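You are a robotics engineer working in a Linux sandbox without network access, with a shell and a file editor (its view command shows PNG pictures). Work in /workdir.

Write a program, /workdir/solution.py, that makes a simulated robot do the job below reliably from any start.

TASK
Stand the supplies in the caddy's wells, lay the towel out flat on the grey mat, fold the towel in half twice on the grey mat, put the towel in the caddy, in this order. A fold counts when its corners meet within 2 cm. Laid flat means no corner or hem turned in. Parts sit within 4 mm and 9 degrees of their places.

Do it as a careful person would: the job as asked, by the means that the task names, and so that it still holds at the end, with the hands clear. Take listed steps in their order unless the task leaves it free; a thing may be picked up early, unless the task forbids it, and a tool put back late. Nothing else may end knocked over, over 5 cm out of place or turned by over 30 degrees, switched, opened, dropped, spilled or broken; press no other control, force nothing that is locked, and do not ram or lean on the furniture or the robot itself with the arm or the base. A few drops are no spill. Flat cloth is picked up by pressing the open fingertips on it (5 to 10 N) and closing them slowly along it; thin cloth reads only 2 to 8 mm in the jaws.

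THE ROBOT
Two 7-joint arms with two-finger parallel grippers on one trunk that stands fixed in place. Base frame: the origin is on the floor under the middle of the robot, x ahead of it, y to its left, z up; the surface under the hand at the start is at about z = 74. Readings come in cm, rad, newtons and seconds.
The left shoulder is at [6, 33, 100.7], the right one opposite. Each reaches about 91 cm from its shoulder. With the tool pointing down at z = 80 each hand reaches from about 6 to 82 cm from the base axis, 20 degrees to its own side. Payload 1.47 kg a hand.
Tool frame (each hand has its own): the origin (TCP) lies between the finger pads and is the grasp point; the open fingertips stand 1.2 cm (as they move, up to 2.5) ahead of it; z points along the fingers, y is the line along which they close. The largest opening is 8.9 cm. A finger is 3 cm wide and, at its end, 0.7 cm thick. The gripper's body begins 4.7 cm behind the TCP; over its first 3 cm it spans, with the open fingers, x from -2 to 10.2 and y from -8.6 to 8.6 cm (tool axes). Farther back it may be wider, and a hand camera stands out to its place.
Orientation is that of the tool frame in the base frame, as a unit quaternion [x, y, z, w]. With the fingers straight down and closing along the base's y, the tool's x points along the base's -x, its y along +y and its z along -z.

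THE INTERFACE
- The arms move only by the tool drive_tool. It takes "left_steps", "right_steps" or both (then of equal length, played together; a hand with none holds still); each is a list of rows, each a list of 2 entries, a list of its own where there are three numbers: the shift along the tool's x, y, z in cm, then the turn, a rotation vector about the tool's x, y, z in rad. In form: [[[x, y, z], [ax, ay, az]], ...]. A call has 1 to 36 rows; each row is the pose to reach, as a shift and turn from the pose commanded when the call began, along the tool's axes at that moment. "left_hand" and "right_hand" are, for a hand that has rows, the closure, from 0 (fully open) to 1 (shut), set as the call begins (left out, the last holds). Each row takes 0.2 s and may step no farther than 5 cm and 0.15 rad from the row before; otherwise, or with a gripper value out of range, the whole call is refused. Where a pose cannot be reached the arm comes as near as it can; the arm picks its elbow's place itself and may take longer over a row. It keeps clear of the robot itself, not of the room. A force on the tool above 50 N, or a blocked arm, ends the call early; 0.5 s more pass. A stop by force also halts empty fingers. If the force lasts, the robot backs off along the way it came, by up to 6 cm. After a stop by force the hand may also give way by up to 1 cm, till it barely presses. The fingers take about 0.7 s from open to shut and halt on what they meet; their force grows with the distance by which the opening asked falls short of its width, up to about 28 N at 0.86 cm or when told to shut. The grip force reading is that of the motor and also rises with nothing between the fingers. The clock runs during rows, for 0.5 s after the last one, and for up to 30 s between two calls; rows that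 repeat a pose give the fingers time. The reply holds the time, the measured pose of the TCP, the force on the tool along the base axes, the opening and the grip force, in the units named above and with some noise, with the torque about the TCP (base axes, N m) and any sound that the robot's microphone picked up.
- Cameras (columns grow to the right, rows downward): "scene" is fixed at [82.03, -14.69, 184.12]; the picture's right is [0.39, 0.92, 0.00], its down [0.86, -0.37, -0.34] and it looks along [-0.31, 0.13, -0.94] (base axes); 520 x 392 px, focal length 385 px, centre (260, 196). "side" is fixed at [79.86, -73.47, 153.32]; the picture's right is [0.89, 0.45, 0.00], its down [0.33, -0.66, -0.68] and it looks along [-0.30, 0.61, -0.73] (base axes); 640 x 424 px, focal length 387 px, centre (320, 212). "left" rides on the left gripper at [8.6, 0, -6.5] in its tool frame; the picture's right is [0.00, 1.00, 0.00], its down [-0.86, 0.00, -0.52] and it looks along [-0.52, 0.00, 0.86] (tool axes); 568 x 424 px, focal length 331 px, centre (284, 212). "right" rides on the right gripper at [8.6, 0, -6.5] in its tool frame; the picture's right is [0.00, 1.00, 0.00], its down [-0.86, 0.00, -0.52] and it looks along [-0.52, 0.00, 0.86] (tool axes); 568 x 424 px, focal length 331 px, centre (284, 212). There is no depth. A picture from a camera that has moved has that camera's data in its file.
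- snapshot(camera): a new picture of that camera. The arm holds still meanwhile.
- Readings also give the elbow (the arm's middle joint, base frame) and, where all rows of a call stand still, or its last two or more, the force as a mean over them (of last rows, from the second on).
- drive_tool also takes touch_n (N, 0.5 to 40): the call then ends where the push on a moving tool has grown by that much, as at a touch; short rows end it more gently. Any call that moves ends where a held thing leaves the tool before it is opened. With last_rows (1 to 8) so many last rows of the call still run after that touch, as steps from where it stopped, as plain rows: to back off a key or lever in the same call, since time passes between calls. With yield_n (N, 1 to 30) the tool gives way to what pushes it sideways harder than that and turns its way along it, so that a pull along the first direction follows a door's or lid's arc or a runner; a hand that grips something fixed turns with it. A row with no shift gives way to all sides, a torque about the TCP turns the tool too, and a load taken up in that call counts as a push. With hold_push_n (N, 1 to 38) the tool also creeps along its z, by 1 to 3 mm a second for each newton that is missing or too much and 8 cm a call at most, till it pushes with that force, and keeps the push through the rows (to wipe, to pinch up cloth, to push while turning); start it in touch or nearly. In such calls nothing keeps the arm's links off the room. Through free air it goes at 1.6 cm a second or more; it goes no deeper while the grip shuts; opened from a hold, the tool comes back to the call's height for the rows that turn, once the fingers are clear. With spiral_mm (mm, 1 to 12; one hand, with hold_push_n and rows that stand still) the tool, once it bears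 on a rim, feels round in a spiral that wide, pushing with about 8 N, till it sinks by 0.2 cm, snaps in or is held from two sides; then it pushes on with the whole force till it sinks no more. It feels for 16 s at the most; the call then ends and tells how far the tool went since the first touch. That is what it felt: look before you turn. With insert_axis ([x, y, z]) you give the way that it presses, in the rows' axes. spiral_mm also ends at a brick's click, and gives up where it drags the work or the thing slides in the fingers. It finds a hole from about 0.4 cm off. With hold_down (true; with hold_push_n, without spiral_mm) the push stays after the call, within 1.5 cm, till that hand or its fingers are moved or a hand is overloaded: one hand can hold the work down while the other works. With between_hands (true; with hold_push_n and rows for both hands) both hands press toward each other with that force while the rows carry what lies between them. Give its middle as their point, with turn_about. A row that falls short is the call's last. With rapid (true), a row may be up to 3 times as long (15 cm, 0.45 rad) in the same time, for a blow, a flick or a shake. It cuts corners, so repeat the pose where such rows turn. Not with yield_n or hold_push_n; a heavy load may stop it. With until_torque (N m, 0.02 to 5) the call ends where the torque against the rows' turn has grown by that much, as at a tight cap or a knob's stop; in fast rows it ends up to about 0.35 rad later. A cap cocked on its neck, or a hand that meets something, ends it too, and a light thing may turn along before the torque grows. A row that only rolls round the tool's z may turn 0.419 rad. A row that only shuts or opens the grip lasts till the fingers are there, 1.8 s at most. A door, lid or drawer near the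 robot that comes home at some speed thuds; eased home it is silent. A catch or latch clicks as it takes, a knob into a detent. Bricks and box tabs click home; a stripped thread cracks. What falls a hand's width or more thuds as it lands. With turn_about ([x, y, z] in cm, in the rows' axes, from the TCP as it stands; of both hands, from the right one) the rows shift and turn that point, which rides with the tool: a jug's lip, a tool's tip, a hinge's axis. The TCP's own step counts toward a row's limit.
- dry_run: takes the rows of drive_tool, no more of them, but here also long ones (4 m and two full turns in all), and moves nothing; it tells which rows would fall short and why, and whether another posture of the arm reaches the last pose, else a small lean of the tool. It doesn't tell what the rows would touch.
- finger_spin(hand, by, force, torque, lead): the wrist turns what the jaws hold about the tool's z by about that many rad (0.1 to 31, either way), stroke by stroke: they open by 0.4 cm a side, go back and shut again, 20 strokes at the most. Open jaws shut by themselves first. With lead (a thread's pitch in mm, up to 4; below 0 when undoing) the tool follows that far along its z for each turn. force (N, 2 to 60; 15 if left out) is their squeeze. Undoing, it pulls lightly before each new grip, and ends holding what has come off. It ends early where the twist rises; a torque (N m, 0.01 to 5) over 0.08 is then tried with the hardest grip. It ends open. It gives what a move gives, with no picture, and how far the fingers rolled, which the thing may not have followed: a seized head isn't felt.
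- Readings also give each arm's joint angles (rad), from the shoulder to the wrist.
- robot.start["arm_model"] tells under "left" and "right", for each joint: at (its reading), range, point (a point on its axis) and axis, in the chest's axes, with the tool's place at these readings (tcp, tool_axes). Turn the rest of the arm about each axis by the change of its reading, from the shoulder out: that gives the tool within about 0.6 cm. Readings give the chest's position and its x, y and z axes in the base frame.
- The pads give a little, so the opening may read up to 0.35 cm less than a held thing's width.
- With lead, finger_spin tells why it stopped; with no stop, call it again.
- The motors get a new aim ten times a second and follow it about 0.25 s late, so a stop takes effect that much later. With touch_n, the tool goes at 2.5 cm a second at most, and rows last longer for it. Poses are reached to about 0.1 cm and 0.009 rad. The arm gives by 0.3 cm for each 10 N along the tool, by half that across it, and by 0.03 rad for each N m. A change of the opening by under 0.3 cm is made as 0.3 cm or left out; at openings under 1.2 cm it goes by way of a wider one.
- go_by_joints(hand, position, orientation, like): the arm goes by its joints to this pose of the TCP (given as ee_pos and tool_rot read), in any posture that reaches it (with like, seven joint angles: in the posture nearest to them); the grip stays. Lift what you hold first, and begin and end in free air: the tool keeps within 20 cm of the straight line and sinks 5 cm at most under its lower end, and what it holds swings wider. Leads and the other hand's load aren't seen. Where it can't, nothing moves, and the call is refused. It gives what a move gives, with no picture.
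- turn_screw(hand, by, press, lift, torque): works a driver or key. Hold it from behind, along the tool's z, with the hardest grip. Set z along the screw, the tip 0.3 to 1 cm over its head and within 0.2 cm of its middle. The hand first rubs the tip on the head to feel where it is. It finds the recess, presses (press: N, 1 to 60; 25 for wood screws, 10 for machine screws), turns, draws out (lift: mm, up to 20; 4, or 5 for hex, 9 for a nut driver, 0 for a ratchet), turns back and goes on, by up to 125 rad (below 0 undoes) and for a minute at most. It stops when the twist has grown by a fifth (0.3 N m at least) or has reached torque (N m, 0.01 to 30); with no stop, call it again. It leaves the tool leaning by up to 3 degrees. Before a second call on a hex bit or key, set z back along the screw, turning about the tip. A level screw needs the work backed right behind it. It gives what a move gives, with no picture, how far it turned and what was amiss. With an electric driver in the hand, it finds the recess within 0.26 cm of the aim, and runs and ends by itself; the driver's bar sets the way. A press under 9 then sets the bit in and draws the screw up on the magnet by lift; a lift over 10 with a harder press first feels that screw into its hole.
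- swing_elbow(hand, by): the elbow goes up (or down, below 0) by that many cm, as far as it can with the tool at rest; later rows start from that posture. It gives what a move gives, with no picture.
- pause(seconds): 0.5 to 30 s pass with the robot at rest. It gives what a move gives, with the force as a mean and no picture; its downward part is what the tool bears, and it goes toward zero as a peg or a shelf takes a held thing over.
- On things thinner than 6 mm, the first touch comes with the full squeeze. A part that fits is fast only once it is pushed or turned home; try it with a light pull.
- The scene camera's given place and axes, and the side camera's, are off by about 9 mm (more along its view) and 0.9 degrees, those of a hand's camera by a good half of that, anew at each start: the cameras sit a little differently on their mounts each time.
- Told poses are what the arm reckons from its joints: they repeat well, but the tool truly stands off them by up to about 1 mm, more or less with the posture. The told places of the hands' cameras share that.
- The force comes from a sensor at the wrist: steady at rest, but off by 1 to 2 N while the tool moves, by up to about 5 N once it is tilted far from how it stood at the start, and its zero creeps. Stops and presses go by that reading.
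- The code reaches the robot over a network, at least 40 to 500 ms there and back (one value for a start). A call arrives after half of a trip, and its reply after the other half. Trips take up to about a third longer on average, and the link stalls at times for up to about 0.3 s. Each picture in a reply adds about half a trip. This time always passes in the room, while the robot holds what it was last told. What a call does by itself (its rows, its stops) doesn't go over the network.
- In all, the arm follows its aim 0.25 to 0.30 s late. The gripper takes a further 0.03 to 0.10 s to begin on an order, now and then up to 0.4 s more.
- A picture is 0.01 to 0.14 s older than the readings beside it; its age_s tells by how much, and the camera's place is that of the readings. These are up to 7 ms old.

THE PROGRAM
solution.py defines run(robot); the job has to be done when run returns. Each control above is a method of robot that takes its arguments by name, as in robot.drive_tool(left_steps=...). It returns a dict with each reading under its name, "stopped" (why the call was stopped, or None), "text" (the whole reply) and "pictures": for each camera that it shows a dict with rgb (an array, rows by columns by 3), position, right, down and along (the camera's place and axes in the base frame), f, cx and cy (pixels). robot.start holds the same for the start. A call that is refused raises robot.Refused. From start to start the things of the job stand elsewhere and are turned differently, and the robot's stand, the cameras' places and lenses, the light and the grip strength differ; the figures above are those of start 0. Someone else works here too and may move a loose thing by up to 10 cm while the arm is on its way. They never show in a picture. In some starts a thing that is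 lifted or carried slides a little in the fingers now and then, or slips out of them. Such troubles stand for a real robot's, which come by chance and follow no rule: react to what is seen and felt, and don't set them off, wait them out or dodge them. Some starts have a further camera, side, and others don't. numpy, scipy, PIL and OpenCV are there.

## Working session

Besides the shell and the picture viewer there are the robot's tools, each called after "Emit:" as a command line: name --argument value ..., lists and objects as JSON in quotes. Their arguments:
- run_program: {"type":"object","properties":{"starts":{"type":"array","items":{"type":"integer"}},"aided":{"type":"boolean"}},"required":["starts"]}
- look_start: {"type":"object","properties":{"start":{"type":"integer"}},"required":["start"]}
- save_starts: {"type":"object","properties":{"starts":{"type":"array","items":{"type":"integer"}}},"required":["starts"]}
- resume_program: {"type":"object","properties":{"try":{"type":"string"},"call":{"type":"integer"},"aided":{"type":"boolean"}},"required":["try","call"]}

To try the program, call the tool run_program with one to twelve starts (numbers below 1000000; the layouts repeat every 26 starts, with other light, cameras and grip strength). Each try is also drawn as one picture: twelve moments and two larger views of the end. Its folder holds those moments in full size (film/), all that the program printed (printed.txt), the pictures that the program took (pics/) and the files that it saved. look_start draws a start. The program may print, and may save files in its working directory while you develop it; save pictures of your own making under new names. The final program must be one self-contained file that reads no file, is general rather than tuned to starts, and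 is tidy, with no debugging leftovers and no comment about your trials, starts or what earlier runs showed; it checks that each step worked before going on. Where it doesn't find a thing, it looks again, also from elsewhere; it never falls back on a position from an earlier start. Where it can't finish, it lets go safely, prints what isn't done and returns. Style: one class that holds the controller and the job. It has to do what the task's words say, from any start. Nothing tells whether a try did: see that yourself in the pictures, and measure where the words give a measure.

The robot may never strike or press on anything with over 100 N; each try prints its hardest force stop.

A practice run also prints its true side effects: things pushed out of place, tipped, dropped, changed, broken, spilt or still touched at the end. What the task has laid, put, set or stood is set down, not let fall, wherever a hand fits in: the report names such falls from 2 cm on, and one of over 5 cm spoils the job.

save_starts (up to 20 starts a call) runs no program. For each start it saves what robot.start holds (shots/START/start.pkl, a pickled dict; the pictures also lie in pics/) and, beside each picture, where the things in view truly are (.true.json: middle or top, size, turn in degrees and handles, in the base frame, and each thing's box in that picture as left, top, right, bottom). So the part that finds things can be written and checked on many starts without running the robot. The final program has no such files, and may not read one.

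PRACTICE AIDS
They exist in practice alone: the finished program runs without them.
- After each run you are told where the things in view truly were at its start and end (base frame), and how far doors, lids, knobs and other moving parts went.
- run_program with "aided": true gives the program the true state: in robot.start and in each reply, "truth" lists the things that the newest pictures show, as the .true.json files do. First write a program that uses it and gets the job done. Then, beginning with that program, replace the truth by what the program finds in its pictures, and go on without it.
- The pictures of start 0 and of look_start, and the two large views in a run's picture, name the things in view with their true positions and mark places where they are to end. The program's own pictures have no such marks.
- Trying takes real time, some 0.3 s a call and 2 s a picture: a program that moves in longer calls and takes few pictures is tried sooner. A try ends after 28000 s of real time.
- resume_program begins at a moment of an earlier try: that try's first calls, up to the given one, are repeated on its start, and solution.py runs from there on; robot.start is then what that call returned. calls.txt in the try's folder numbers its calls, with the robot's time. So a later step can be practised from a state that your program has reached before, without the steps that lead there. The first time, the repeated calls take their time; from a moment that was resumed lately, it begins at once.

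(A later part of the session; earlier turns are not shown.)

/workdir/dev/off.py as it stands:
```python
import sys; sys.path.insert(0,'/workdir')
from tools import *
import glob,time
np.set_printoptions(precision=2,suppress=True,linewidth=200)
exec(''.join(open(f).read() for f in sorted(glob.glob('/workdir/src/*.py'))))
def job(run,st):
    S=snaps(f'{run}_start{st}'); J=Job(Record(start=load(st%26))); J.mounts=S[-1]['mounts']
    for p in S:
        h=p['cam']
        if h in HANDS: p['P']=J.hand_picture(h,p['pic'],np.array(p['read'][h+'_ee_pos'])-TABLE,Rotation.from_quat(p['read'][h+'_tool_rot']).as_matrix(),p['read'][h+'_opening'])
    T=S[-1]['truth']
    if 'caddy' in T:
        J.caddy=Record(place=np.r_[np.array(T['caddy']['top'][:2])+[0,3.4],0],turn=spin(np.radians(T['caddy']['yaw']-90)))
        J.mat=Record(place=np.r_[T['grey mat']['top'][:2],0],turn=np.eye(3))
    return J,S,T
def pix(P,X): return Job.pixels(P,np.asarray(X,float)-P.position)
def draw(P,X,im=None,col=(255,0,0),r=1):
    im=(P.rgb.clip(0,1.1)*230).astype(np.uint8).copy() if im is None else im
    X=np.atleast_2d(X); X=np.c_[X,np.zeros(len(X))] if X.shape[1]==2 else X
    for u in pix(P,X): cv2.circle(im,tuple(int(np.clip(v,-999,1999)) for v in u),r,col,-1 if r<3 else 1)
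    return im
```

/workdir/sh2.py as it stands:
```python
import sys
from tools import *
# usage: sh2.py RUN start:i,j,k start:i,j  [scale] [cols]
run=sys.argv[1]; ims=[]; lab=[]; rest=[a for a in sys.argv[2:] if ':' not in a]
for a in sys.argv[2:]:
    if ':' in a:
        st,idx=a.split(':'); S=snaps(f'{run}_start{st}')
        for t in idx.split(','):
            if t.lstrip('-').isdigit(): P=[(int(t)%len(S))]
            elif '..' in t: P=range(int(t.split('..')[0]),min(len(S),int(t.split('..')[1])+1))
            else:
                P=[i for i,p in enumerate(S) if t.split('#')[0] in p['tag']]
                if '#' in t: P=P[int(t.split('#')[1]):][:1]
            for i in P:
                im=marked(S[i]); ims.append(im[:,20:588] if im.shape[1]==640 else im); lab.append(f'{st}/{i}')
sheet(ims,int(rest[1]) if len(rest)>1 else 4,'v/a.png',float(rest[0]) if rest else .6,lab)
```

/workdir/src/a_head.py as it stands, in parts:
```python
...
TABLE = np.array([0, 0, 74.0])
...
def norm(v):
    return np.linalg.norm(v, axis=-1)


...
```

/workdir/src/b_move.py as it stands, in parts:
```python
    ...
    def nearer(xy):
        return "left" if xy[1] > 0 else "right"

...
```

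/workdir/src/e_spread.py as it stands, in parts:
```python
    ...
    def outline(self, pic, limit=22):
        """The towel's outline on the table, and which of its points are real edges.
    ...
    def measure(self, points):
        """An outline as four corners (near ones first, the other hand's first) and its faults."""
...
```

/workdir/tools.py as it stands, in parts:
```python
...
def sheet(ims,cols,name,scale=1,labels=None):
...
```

```bash
cd /workdir && cat > /tmp/m.py <<'E'
exec(open('/workdir/dev/off.py').read())
ims=[];lab=[]
for st in (0,13,2,25,4):
    J,S,T=job('017',st)
    J.main=J.nearer(J.mat.place); J.other='left' if J.main=='right' else 'right'; J.side=1 if J.other=='left' else -1
    J.mat.axes=np.eye(2)*[1,J.side]
    for i,p in enumerate(S):
        if p['tag'].endswith('survey') and p['truth']['towel']['lies_open']>0.7:
            o=J.outline(p['P'])
            if not o.real.all(): continue
            s=J.measure(o.points); C=np.array(p['truth']['towel']['own_corners'])
            k=[np.argmin(norm(C[:,:2]-c)) for c in s.corners]
            print(st,i,p['truth']['towel']['lies_open'],f'{s.area:.0f}','sides',s.sides.round(1),'bows',s.bows.round(1),'ang',s.angles.round(0),'err',norm(C[k,:2]-s.corners).round(1),'z',(C[k,2]-74).round(1), 'mid',s.local.mean(0).round(1))
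            im=draw(p['P'],C-TABLE,r=5); im=draw(p['P'],s.corners,im,(0,255,0),2); ims.append(im); lab.append(f'{st}/{i} {p["truth"]["towel"]["lies_open"]}')
sheet(ims,4,'v/a.png',0.7,lab)
E
python3 /tmp/m.py
```

```text
0 20 0.93 1147 sides [36.5 31.3 39.4 26. ] bows [1.  0.3 0.7 2.1] ang [132.  99.  95.  99.] err [2.4 0.5 0.4 0.4] z [0.3 0.3 0.9 0.3] mid [0.4 2.2]
0 24 0.99 1243 sides [39.1 31.8 39.1 31.4] bows [0.4 0.2 0.5 0.7] ang [106.  91.  95.  98.] err [0.4 0.4 0.5 0.2] z [0.3 0.5 0.9 0.3] mid [2.  3.1]
0 28 1.0 1253 sides [38.6 31.8 39.9 31. ] bows [0.7 0.3 0.7 0.7] ang [103.  94.  98.  96.] err [0.2 0.2 0.4 0.1] z [0.3 0.4 0.9 0.3] mid [1.4 1.6]
0 32 1.0 1244 sides [38.8 31.7 39.8 31.3] bows [0.9 0.2 0.6 0.7] ang [103.  91.  95.  98.] err [0.5 0.4 0.5 0.2] z [0.3 0.4 0.9 0.3] mid [1.5 2.1]
13 21 0.87 1093 sides [34.  31.1 38.6 26.8] bows [1.5 0.3 0.5 2.1] ang [140. 103.  98.  69.] err [4.6 0.5 0.6 2.3] z [0.3 0.3 0.3 0.6] mid [-0.8 -1.6]
13 29 0.91 1121 sides [39.3 30.9 37.6 26.9] bows [1.5 0.3 1.9 0.6] ang [99. 98. 99. 99.] err [0.7 0.5 0.6 3.8] z [0.3 0.3 0.3 0.5] mid [ 0.6 -0.7]
13 33 0.92 1156 sides [39.2 30.5 39.6 29.3] bows [0.7 0.6 0.9 0.5] ang [ 95. 101.  97.  85.] err [0.8 0.5 0.6 1.1] z [0.4 0.3 0.3 0.3] mid [ 2.9 -0.7]
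2 20 0.83 1039 sides [39.5 26.  39.6 25.4] bows [1.4 0.4 0.9 0.3] ang [101. 101. 104.  95.] err [0.3 0.6 3.3 6. ] z [0.3 0.3 2.1 0.9] mid [3.2 2.9]
2 28 0.93 1148 sides [39.4 31.6 38.5 26.1] bows [1.5 0.5 1.4 0.9] ang [105.  99.  97.  96.] err [0.1 0.2 0.2 3.7] z [0.5 0.4 0.3 0.8] mid [-0.7  3.2]
25 19 0.73 911 sides [41.7 16.8 32.8 30.5] bows [0.5 0.5 1.4 4.4] ang [ 74. 103. 105. 151.] err [ 0.5 13.4  0.4  6.4] z [2.6 1.1 0.3 0.3] mid [2.3 1.1]
25 24 0.8 984 sides [41.2 19.2 39.6 31. ] bows [1.4 0.2 0.8 0.3] ang [ 85. 100. 101. 101.] err [ 0.3 11.3  0.5  0. ] z [0.9 1.  0.3 0.3] mid [-12.2  -3.4]
25 29 0.82 1013 sides [40.8 21.1 40.  30.9] bows [1.3 0.4 0.6 0.2] ang [ 82. 106.  87. 101.] err [0.3 9.3 1.1 0.1] z [1.2 1.  1.9 0.3] mid [-11.4  -3.7]
25 34 0.95 1178 sides [40.2 22.  40.  31.2] bows [5.2 0.4 0.7 0.2] ang [ 85. 133.  97.  99.] err [0.4 9.1 2.2 0.1] z [0.3 0.9 3.3 0.3] mid [-11.   -3.6]
4 20 0.76 955 sides [39.9 25.8 39.5 23.1] bows [0.8 0.5 1.4 0.2] ang [97. 98. 95. 91.] err [1.9 2.  4.  5.9] z [0.3 0.3 0.9 1. ] mid [-5.  -0.5]
4 25 0.86 1072 sides [38.7 28.  39.6 28.2] bows [2.1 0.6 1.2 0.2] ang [86. 78. 95. 98.] err [2.  1.4 0.2 0.1] z [0.3 0.3 0.3 0.5] mid [-10.2  -0.4]
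4 30 0.87 1092 sides [39.6 28.1 39.4 28.1] bows [1.6 0.6 0.8 0.2] ang [ 89.  86.  95. 100.] err [2.  1.7 0.1 0.1] z [0.3 0.3 0.3 0.5] mid [-9.7 -0.7]
4 35 0.86 1074 sides [39.  27.6 39.5 28.2] bows [1.8 0.6 1.  0.2] ang [89. 85. 98. 98.] err [2.  2.3 0.1 0.1] z [0.3 0.3 0.3 0.5] mid [-10.3  -0.7]
```

View /workdir/v/a.png

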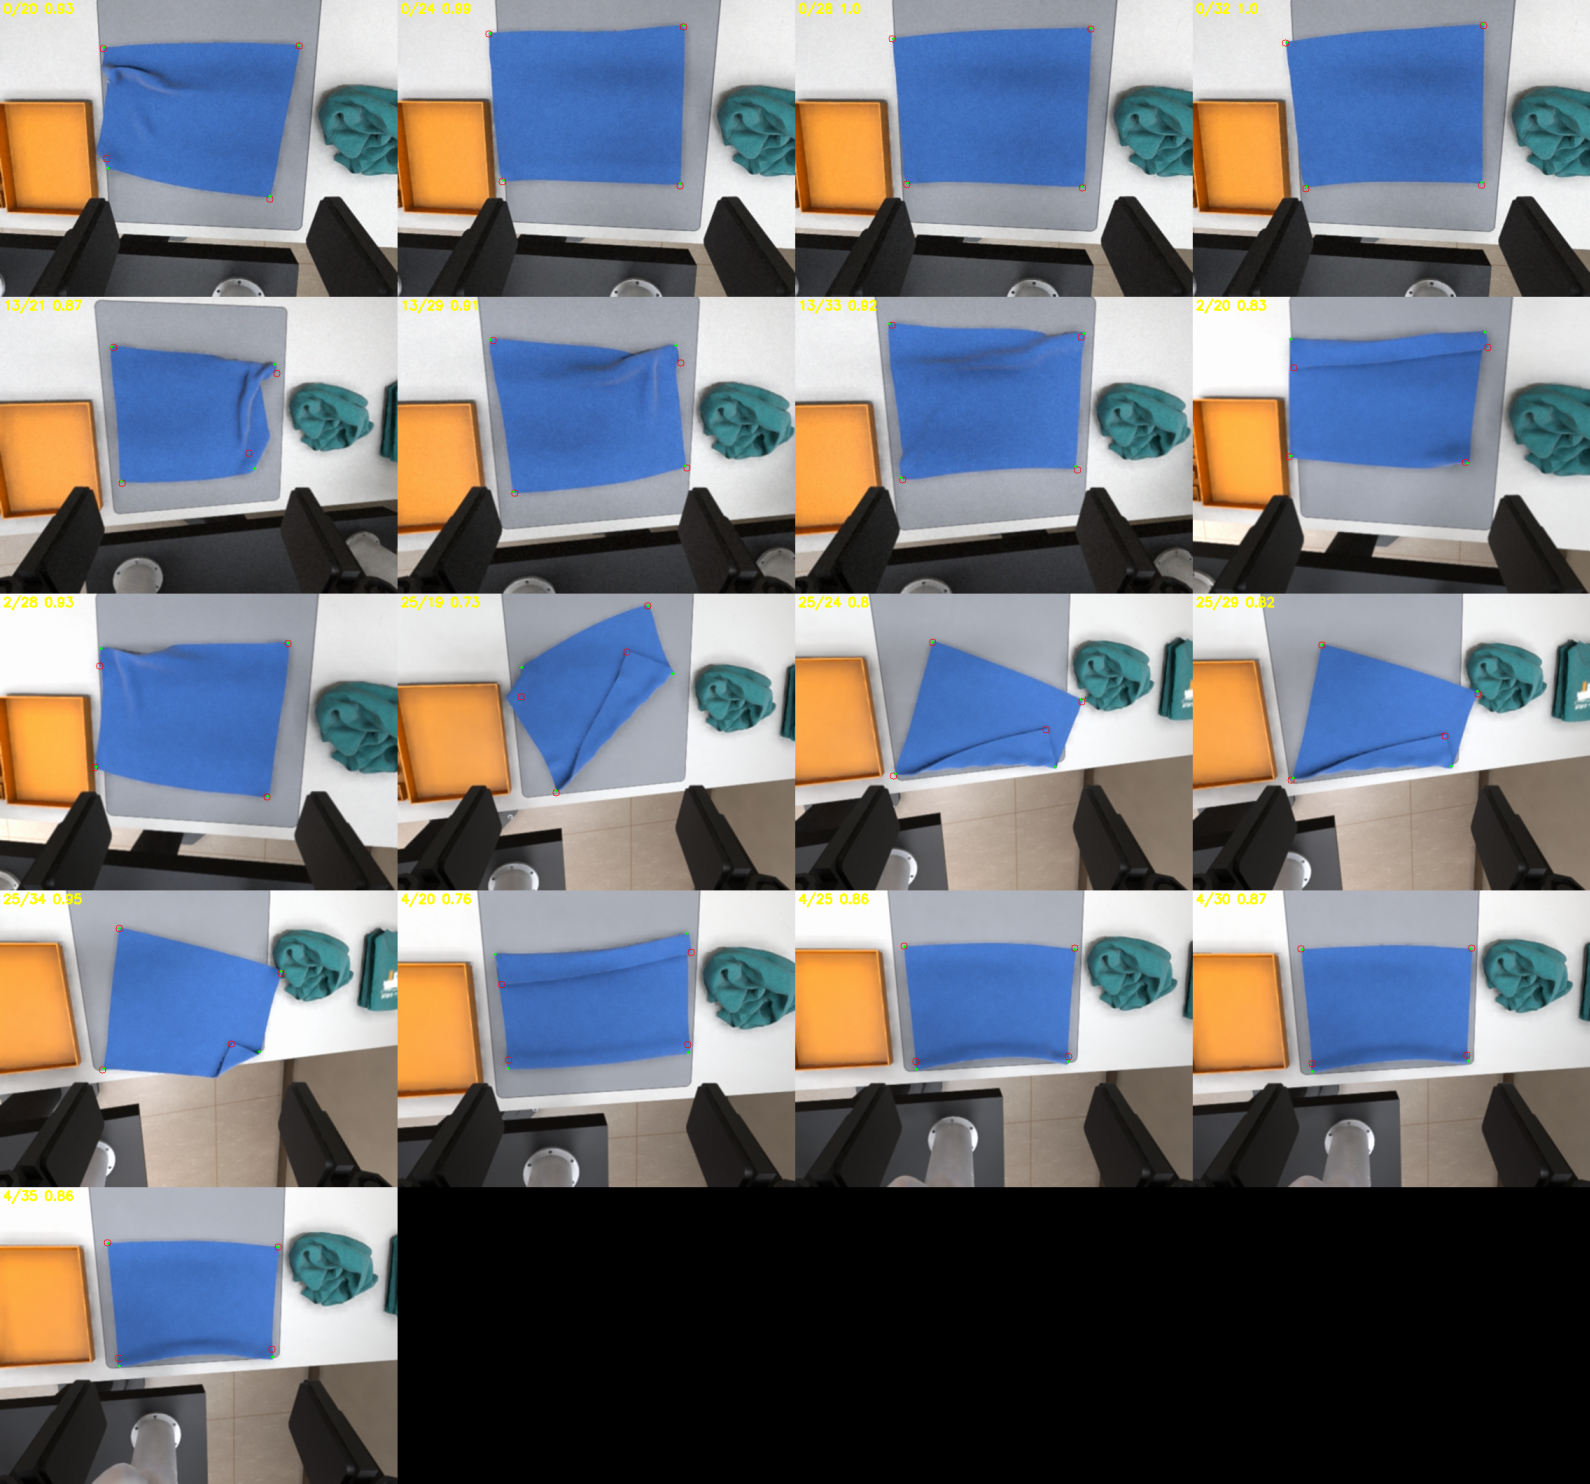

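```bash
cd /workdir && for s in 0 13 2 25 4 7; do grep -E "<search" runs/017_start$s/log.txt | tail -1; done; awk '/SNAP 30 /,/SNAP 32 /' runs/017_start0/log.txt | cut -c1-170 | grep -v "^ *[<>]" | tail -32; echo; awk '/SNAP 33 /,0' runs/017_start13/log.txt | cut -c1-190 | head -50
```

```text
<search {place=[ 49.06 -23.72   0.  ] turn=(yaw0 z[0. 0. 1.]) score=0.52}
<search {place=[49.45 16.41  0.  ] turn=(yaw-0 z[0. 0. 1.]) score=0.33}
<search {place=[ 53.96 -19.29   0.  ] turn=(yaw0 z[0. 0. 1.]) score=0.68}
<search {place=[ 53.8  -58.92   0.  ] turn=(yaw-180 z[0. 0. 1.]) score=0.33}
<search {place=[ 48.9  -44.14   0.  ] turn=(yaw180 z[0. 0. 1.]) score=0.69}
<search {place=[ 49.01 -23.72   0.  ] turn=(yaw0 z[0. 0. 1.]) score=0.45}
   SNAP 30 right take_corner/spot_corner wall=648 [-14.3 -18.5   0.4  17.2 -16.8   0.9  13.5  22.5   0.3 -14.5  19.7   2.2] 0.97
   drive r n=3 t=309 o=4.00>3.96 [ 35.75 -40.45   1.17   1.59   0.1    0.  ] F [0.3 0.2 0.2] q [-1.3 -0.3  1.3  2.9  0.9  0.4  0.7] touch_n 
   drive r n=5 t=311 o=None>4.0 [ 35.9  -40.55   0.18   1.59   0.1    0.  ] F [-1.6  1.   7.2] q [-1.4 -0.3  1.3  2.9  0.8  0.4  0.7] hold_push_n 
   drive r n=2 t=312 o=0>0.53 [ 35.96 -40.63   0.69   1.59   0.1   -0.  ] F [-2.1  0.3 10.1] q [-1.4 -0.3  1.3  2.9  0.8  0.4  0.7] hold_push_n 
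   drive r n=1 t=313 o=None>0.33 [ 35.43 -40.41   2.24   1.59   0.1    0.01] F [0.6 0.2 0.2] q [-1.2 -0.4  1.2  2.9  0.9  0.5  0.7] 
  drive l n=12 t=317 o=None>0.4 [52.07 -5.65 36.    1.57  0.03 -0.02] F [-0.5 -0.3 -0.4] q [ 0.2  0.7  1.   0.9 -0.6  1.8 -0.6] 
  drive r n=12 t=317 o=None>0.29 [ 52.19 -37.78  36.04   1.57   0.     0.  ] F [ 0.2  0.2 -0.2] q [-1.7 -0.3  1.4  1.6  0.3  1.6  1.2] 
   drive l n=2 t=318 o=None>0.4 [51.9  -5.4  36.02  1.57  0.03 -0.03] F [-0.5 -0.1 -0.3] q [ 0.2  0.6  1.   0.9 -0.5  1.8 -0.6] 
   drive r n=2 t=318 o=None>0.29 [ 52.01 -37.52  35.98   1.57   0.     0.  ] F [ 0.2  0.2 -0.2] q [-1.7 -0.3  1.3  1.6  0.3  1.6  1.2] 
   drive l n=2 t=319 o=None>0.4 [52.03 -5.44 36.02  1.57  0.03 -0.03] F [-0.5 -0.1 -0.2] q [ 0.2  0.6  1.   0.9 -0.6  1.8 -0.6] 
   drive r n=2 t=319 o=None>0.29 [ 52.17 -38.79  35.98   1.58   0.    -0.  ] F [ 0.2  0.2 -0.2] q [-1.7 -0.3  1.4  1.6  0.3  1.6  1.2] 
   drive l n=2 t=320 o=None>0.4 [52.06 -5.45 36.03  1.58  0.03 -0.03] F [-0.7 -0.2 -0.5] q [ 0.2  0.6  1.   0.9 -0.5  1.8 -0.6] 
   drive r n=2 t=320 o=None>0.29 [ 52.08 -39.87  36.02   1.57  -0.     0.  ] F [ 0.2  0.2 -0.1] q [-1.8 -0.3  1.4  1.6  0.2  1.6  1.2] 
   drive l n=2 t=321 o=None>0.4 [52.05 -5.35 35.91  1.57  0.04 -0.02] F [-0.3 -0.7 -0.4] q [ 0.2  0.6  1.   0.9 -0.6  1.8 -0.6] 
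   drive r n=2 t=321 o=None>0.29 [ 52.12 -41.19  36.02   1.57   0.    -0.  ] F [ 0.3  0.5 -0.3] q [-1.8 -0.2  1.4  1.6  0.2  1.6  1.2] 
   drive l n=2 t=322 o=None>0.4 [51.94 -5.44 35.97  1.58  0.03 -0.03] F [-0.3 -2.6 -0.8] q [ 0.2  0.6  1.   0.9 -0.5  1.8 -0.6] 
   drive r n=2 t=322 o=None>0.29 [ 52.1  -42.28  36.03   1.57  -0.01   0.  ] F [ 0.1  2.6 -0.3] q [-1.9 -0.2  1.5  1.6  0.2  1.6  1.2] 
  SNAP 31 side stretch/side_snap wall=698 [  3.  -20.2  36.4   4.9 -17.2   5.1   5.   22.    7.7   2.7  19.2  36. ] 0.08
  drive l n=22 t=328 o=None>0.4 [36.53 -5.24  1.35  1.57  0.    0.  ] F [-0.2 -1.5  0.5] q [-0.   0.6  1.   2.1 -0.8  0.8 -0.1] 
  drive r n=22 t=328 o=None>0.33 [ 37.08 -41.83   1.27   1.58   0.01  -0.  ] F [1.8 0.8 4.8] q [-1.6 -0.3  1.4  2.7  0.6  0.5  0.8] 
  drive l n=2 t=330 o=3.50>3.52 [36.5  -5.21  1.31  1.57 -0.01  0.01] F [-0.4  0.1  0.1] q [-0.   0.6  1.   2.1 -0.7  0.8 -0.2] 
  drive r n=2 t=330 o=3.50>3.52 [ 37.11 -41.84   1.36   1.58   0.01   0.  ] F [0.2 0.3 0.2] q [-1.6 -0.3  1.4  2.7  0.6  0.5  0.8] 
  drive l n=10 t=332 o=None>3.48 [31.51 -5.15 10.88  1.57 -0.    0.  ] F [-0.2  0.   0.1] q [-0.3  0.4  1.4  2.2 -0.5  0.9 -0.2] 
  drive r n=10 t=332 o=None>3.52 [ 31.94 -41.76  10.72   1.57   0.    -0.  ] F [ 0.4  0.2 -0.1] q [-1.1 -0.8  0.8  2.8  0.7  1.   0.7] 
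 drive l n=5 t=334 o=None>3.48 [31.51 -5.28 30.    1.57 -0.    0.  ] F [-0.3  0.   0.1] q [-0.7  0.3  1.8  1.8 -0.3  1.4 -0.3] 
 drive r n=23 t=342 o=8.90>8.89 [ 46.19 -26.92  38.21   3.14   0.39   0.08] F [ 0.7  0.  -0.4] q [-0.7 -0.7  0.5  2.2  0.5  1.3 -0.3] 
 SNAP 32 right run/survey wall=737 [-13.5 -19.    0.4  18.1 -16.9   0.9  15.4  22.7   0.3 -16.   19.7   0.3] 1.0

 SNAP 33 left run/survey wall=746 [-13.   19.6   0.3  17.5  19.1   0.3  16.2 -19.1   0.3 -13.1 -19.6   0.4] 0.92
>measure array(942, 2)
<measure {corners=[[37.14 -2.8 ]
 [36.84 36.39]
 [67.3  36.05]
 [66.42 -3.56]] sides=[39.2  30.46 39.62 29.29] bows=[0.65 0.62 0.9  0.46] angles=[ 94.8  100.85  97.05  85.24] area=1156.06 local=[[-12.2   19.28]
 [-12.73 -19.91]
 [ 17.73 -19.74]
 [ 17.08  19.87]]}
>find_diagonal array(942, 2)
 >take_corner left [36.84 36.39] [ 0.65 -0.76]
   drive l n=11 t=318 o=4.00>4.03 [37.07 36.23  7.57  3.84  0.06 -0.08] F [-0.5  0.3  0.4] q [-0.5 -0.4  0.3  2.8  0.3  0.7  0.3] 
  >spot_corner left [36.84 36.39] [-0.65  0.76]
    SNAP 34 left take_corner/spot_corner wall=750 [-13.   19.6   0.3  17.5  19.1   0.3  16.2 -19.1   0.3 -13.1 -19.6   0.4] 0.92
  <spot_corner [36.34 35.93]
  >pinch left [36.99 35.17  0.57  3.85  0.06 -0.08] 4.00
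    drive l n=4 t=321 o=4.00>4.03 [36.99 35.22  1.05  3.84  0.06 -0.08] F [-0.5  0.1  0.4] q [-0.4 -0.1  0.4  2.9  0.4  0.4  0.3] touch_n 
    drive l n=5 t=322 o=None>4.09 [37.08 35.16  0.19  3.84  0.06 -0.07] F [-2.8 -0.6  8.7] q [-0.4 -0.1  0.4  2.9  0.3  0.3  0.3] hold_push_n 
    drive l n=2 t=324 o=0>0.23 [37.37 35.14  0.3   3.84  0.07 -0.07] F [ 0.7 -1.1  7.1] q [-0.4 -0.1  0.4  2.9  0.4  0.3  0.3] hold_push_n 
    drive l n=2 t=325 o=None>0.23 [36.54 35.34  2.21  3.85  0.06 -0.08] F [ 0.2  0.2 -0.3] q [-0.4 -0.2  0.4  2.9  0.4  0.4  0.3] 
  <pinch True
 <take_corner True
  drive l n=36 t=332 o=None>0.23 [49.77 20.59 26.42  2.35  0.03  0.  ] F [-0.2  0.   0.4] q [-0.5 -0.1  0.8  2.   0.1  1.2 -0.6] 
  drive l n=10 t=335 o=None>0.23 [33.08  4.34  1.99  2.34  0.01  0.  ] F [-0.3  0.6  0.1] q [-0.2  0.2  1.   2.5 -0.4  0.5  0.3] 
  drive l n=2 t=336 o=3.00>2.96 [33.06  4.33  1.99  2.34  0.    0.  ] F [-0.4  0.2  0.5] q [-0.2  0.2  1.   2.5 -0.4  0.5  0.3] 
  drive l n=5 t=338 o=None>2.96 [33.15  4.26 11.99  2.34  0.01 -0.  ] F [0.2 0.4 0.3] q [-0.3 -0.3  1.1  2.4  0.3  0.9 -0.3] 
  drive l n=19 t=342 o=8.90>8.87 [47.22 25.47 46.04  3.14  0.38 -0.11] F [-0.1  0.6  0.2] q [-0.5 -0.5  0.4  1.9  0.4  1.4 -0.1] 
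  SNAP 35 left find_diagonal/survey wall=807 [-16.5 -13.3   2.3   5.4   1.    0.3  11.6  13.8   0.5  14.9   6.6   0.3] 0.4
<find_diagonal False
>drop_towel
<drop_towel None
 drive l n=5 t=344 o=8.90>8.87 [47.24 21.8  37.99  3.15  0.38 -0.14] F [0.  1.  0.4] q [-0.5 -0.6  0.5  2.1  0.4  1.2 -0.1] 
 SNAP 36 left run/survey wall=810 [-16.5 -13.3   2.3   5.4   1.    0.3  11.6  13.8   0.5  14.9   6.6   0.3] 0.4
>measure array(616, 2)
<measure {corners=[[32.71  3.04]
 [51.72 37.52]
 [61.37 31.02]
 [56.63 13.44]] sides=[39.37 11.64 18.21 26.08] bows=[3.06 0.68 3.78 0.19] angles=[ 41.01  94.5  162.24 132.41] area=480.79 local=[[-16.67  13.47]
 [  2.14 -21.12]
 [ 11.83 -14.68]
 [  7.2    2.93]]}
```

```bash
cd /workdir && cat runs/012_start*/printed.txt | grep -E "^f1|^f2|^stow" | cut -c1-200 | head -60; python3 sh2.py 012 0:fold1,mid2,fold2,stowed 3:fold1,mid2,fold2,stowed 7:fold1,mid2,fold2,stowed 0.7 4
```

```text
f1 (7, 1, 4, 3) [-1.7  0.7  1.9  1.7  0.4] [1.5 2.  0.2 4.6 0.2]
f2 (10, 1.6, 4.5, 3.5) 0.59 [ 3.5 -0.4  0.3] [-2.1  1.4  2.3]
stow (2, 6, 7) 1.43 1 [-8.1  7.5  0.7 -9.   7.   1.5  9.  10.5  3.8 -9.4  4.   0.7]
f1 (8.5, 1, 4, 3) [-0.5 -0.3  0.6  2.5  0. ] [0.1 0.  0.6 3.3 0.1]
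f2 (12, 2, 5, 4) 1.15 [-0.1  0.4  0.6] [-1.5 -0.8  1.8]
stow (2, 5.5, 7) 1.32 1 [  0.   -5.2   0.7 -10.2   5.1   0.7  -8.7   6.6   1.1  -7.9   6.9   1.6]
f1 (7, 0.8, 3, 2.3) [-1.2  0.1  1.   1.4  0.2] [-1.3 -0.4  0.7  1.5  0.4]
f2 (10, 2, 5.5, 4.5) 0.57 [-0.1 -0.1  0.6] [-1.   2.9  3. ]
stow (2.5, 6.5, 10) 0.95 1 [-8.9 -4.4  1.7 -6.5 -6.3  3.2 -9.2 -3.   1.5 -8.4 -3.6  1.4]
f1 (8.5, 1, 4, 3) [ 0.1 -1.1  2.2  3.  -0.1] [-28.9   8.7   0.  -25.5   0. ]
f2 (12, 2, 5, 4) 0.55 [-27.1  -8.   -1.5] [ -9.4 -14.7   1.4]
stow (2, 5.5, 7) 1.16 1 [  4.1   1.8   0.5   2.4  12.5   5.2   1.  -11.5   0.3  11.7   2.2   4.4]
f1 (7, 1, 4, 3) [ 0.1 -0.5  1.4  3.1  0. ] [1.  0.5 0.5 4.1 0. ]
f2 (10, 1.6, 4.5, 3.5) 0.6 [0.3 0.5 0.6] [-1.3 -2.1  2.7]
stow (2, 6, 7) 1.53 1 [ 3.   9.3  1.3 -5.8  7.   0.7 -8.1  7.2  0.7 -6.2  6.5  2.3]
f1 (8.5, 1, 4, 3) [-1.2  0.4  0.6  2.   0.1] [-1.1  0.7  0.5  2.1  0.1]
f2 (12, 2, 5, 4) 1.12 [0.2 1.6 0.9] [ 0.6 -0.4  1.4]
stow (2, 5.5, 7) 0.55 1 [ 24.  -11.5   0.7  23.4 -12.1   0.3  -3.7   7.8   1.3  -8.2   6.9   0.8]
f1 (7, 1, 4, 3) [-1.   0.6  0.6  2.2  0.2] [0.  0.1 0.9 3.2 0.2]
f2 (10, 1.6, 4.5, 3.5) 0.45 [0.8 0.6 0.6] [-0.7  3.5  2.6]
stow (2, 6, 7) 1.41 1 [ -8.8  -7.7   1.9  -6.8  -7.9   3.3  -9.5  -7.8   0.7 -10.   -6.5   1.3]
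f1 (7, 0.8, 3, 2.3) [-0.1 -0.1  0.5  2.2  0. ] [-0.9  0.1  0.7  1.7  0.3]
f2 (10, 2, 5.5, 4.5) 0.92 [-0.8  0.4  0.5] [ 0.2 -1.4  2.4]
stow (2.5, 6.5, 10) 1.08 1 [ -9.4   6.    0.7 -10.2   6.6   1.1  -9.2   6.6   1.9  -7.5   8.2   3.1]
f1 (7, 0.8, 3, 2.3) [-0.1 -0.1  0.6  2.3  0. ] [-0.7  0.   0.7  1.8  0.1]
f2 (10, 2, 5.5, 4.5) 1.36 [-1.4 -0.6  0.6] [  2.8 -13.9   1.8]
stow (2.5, 6.5, 10) 0.85 1 [-8.2  6.9  0.7 -9.3  7.   1.1 -8.7  4.8  3.6 10.7  8.1  4. ]
```

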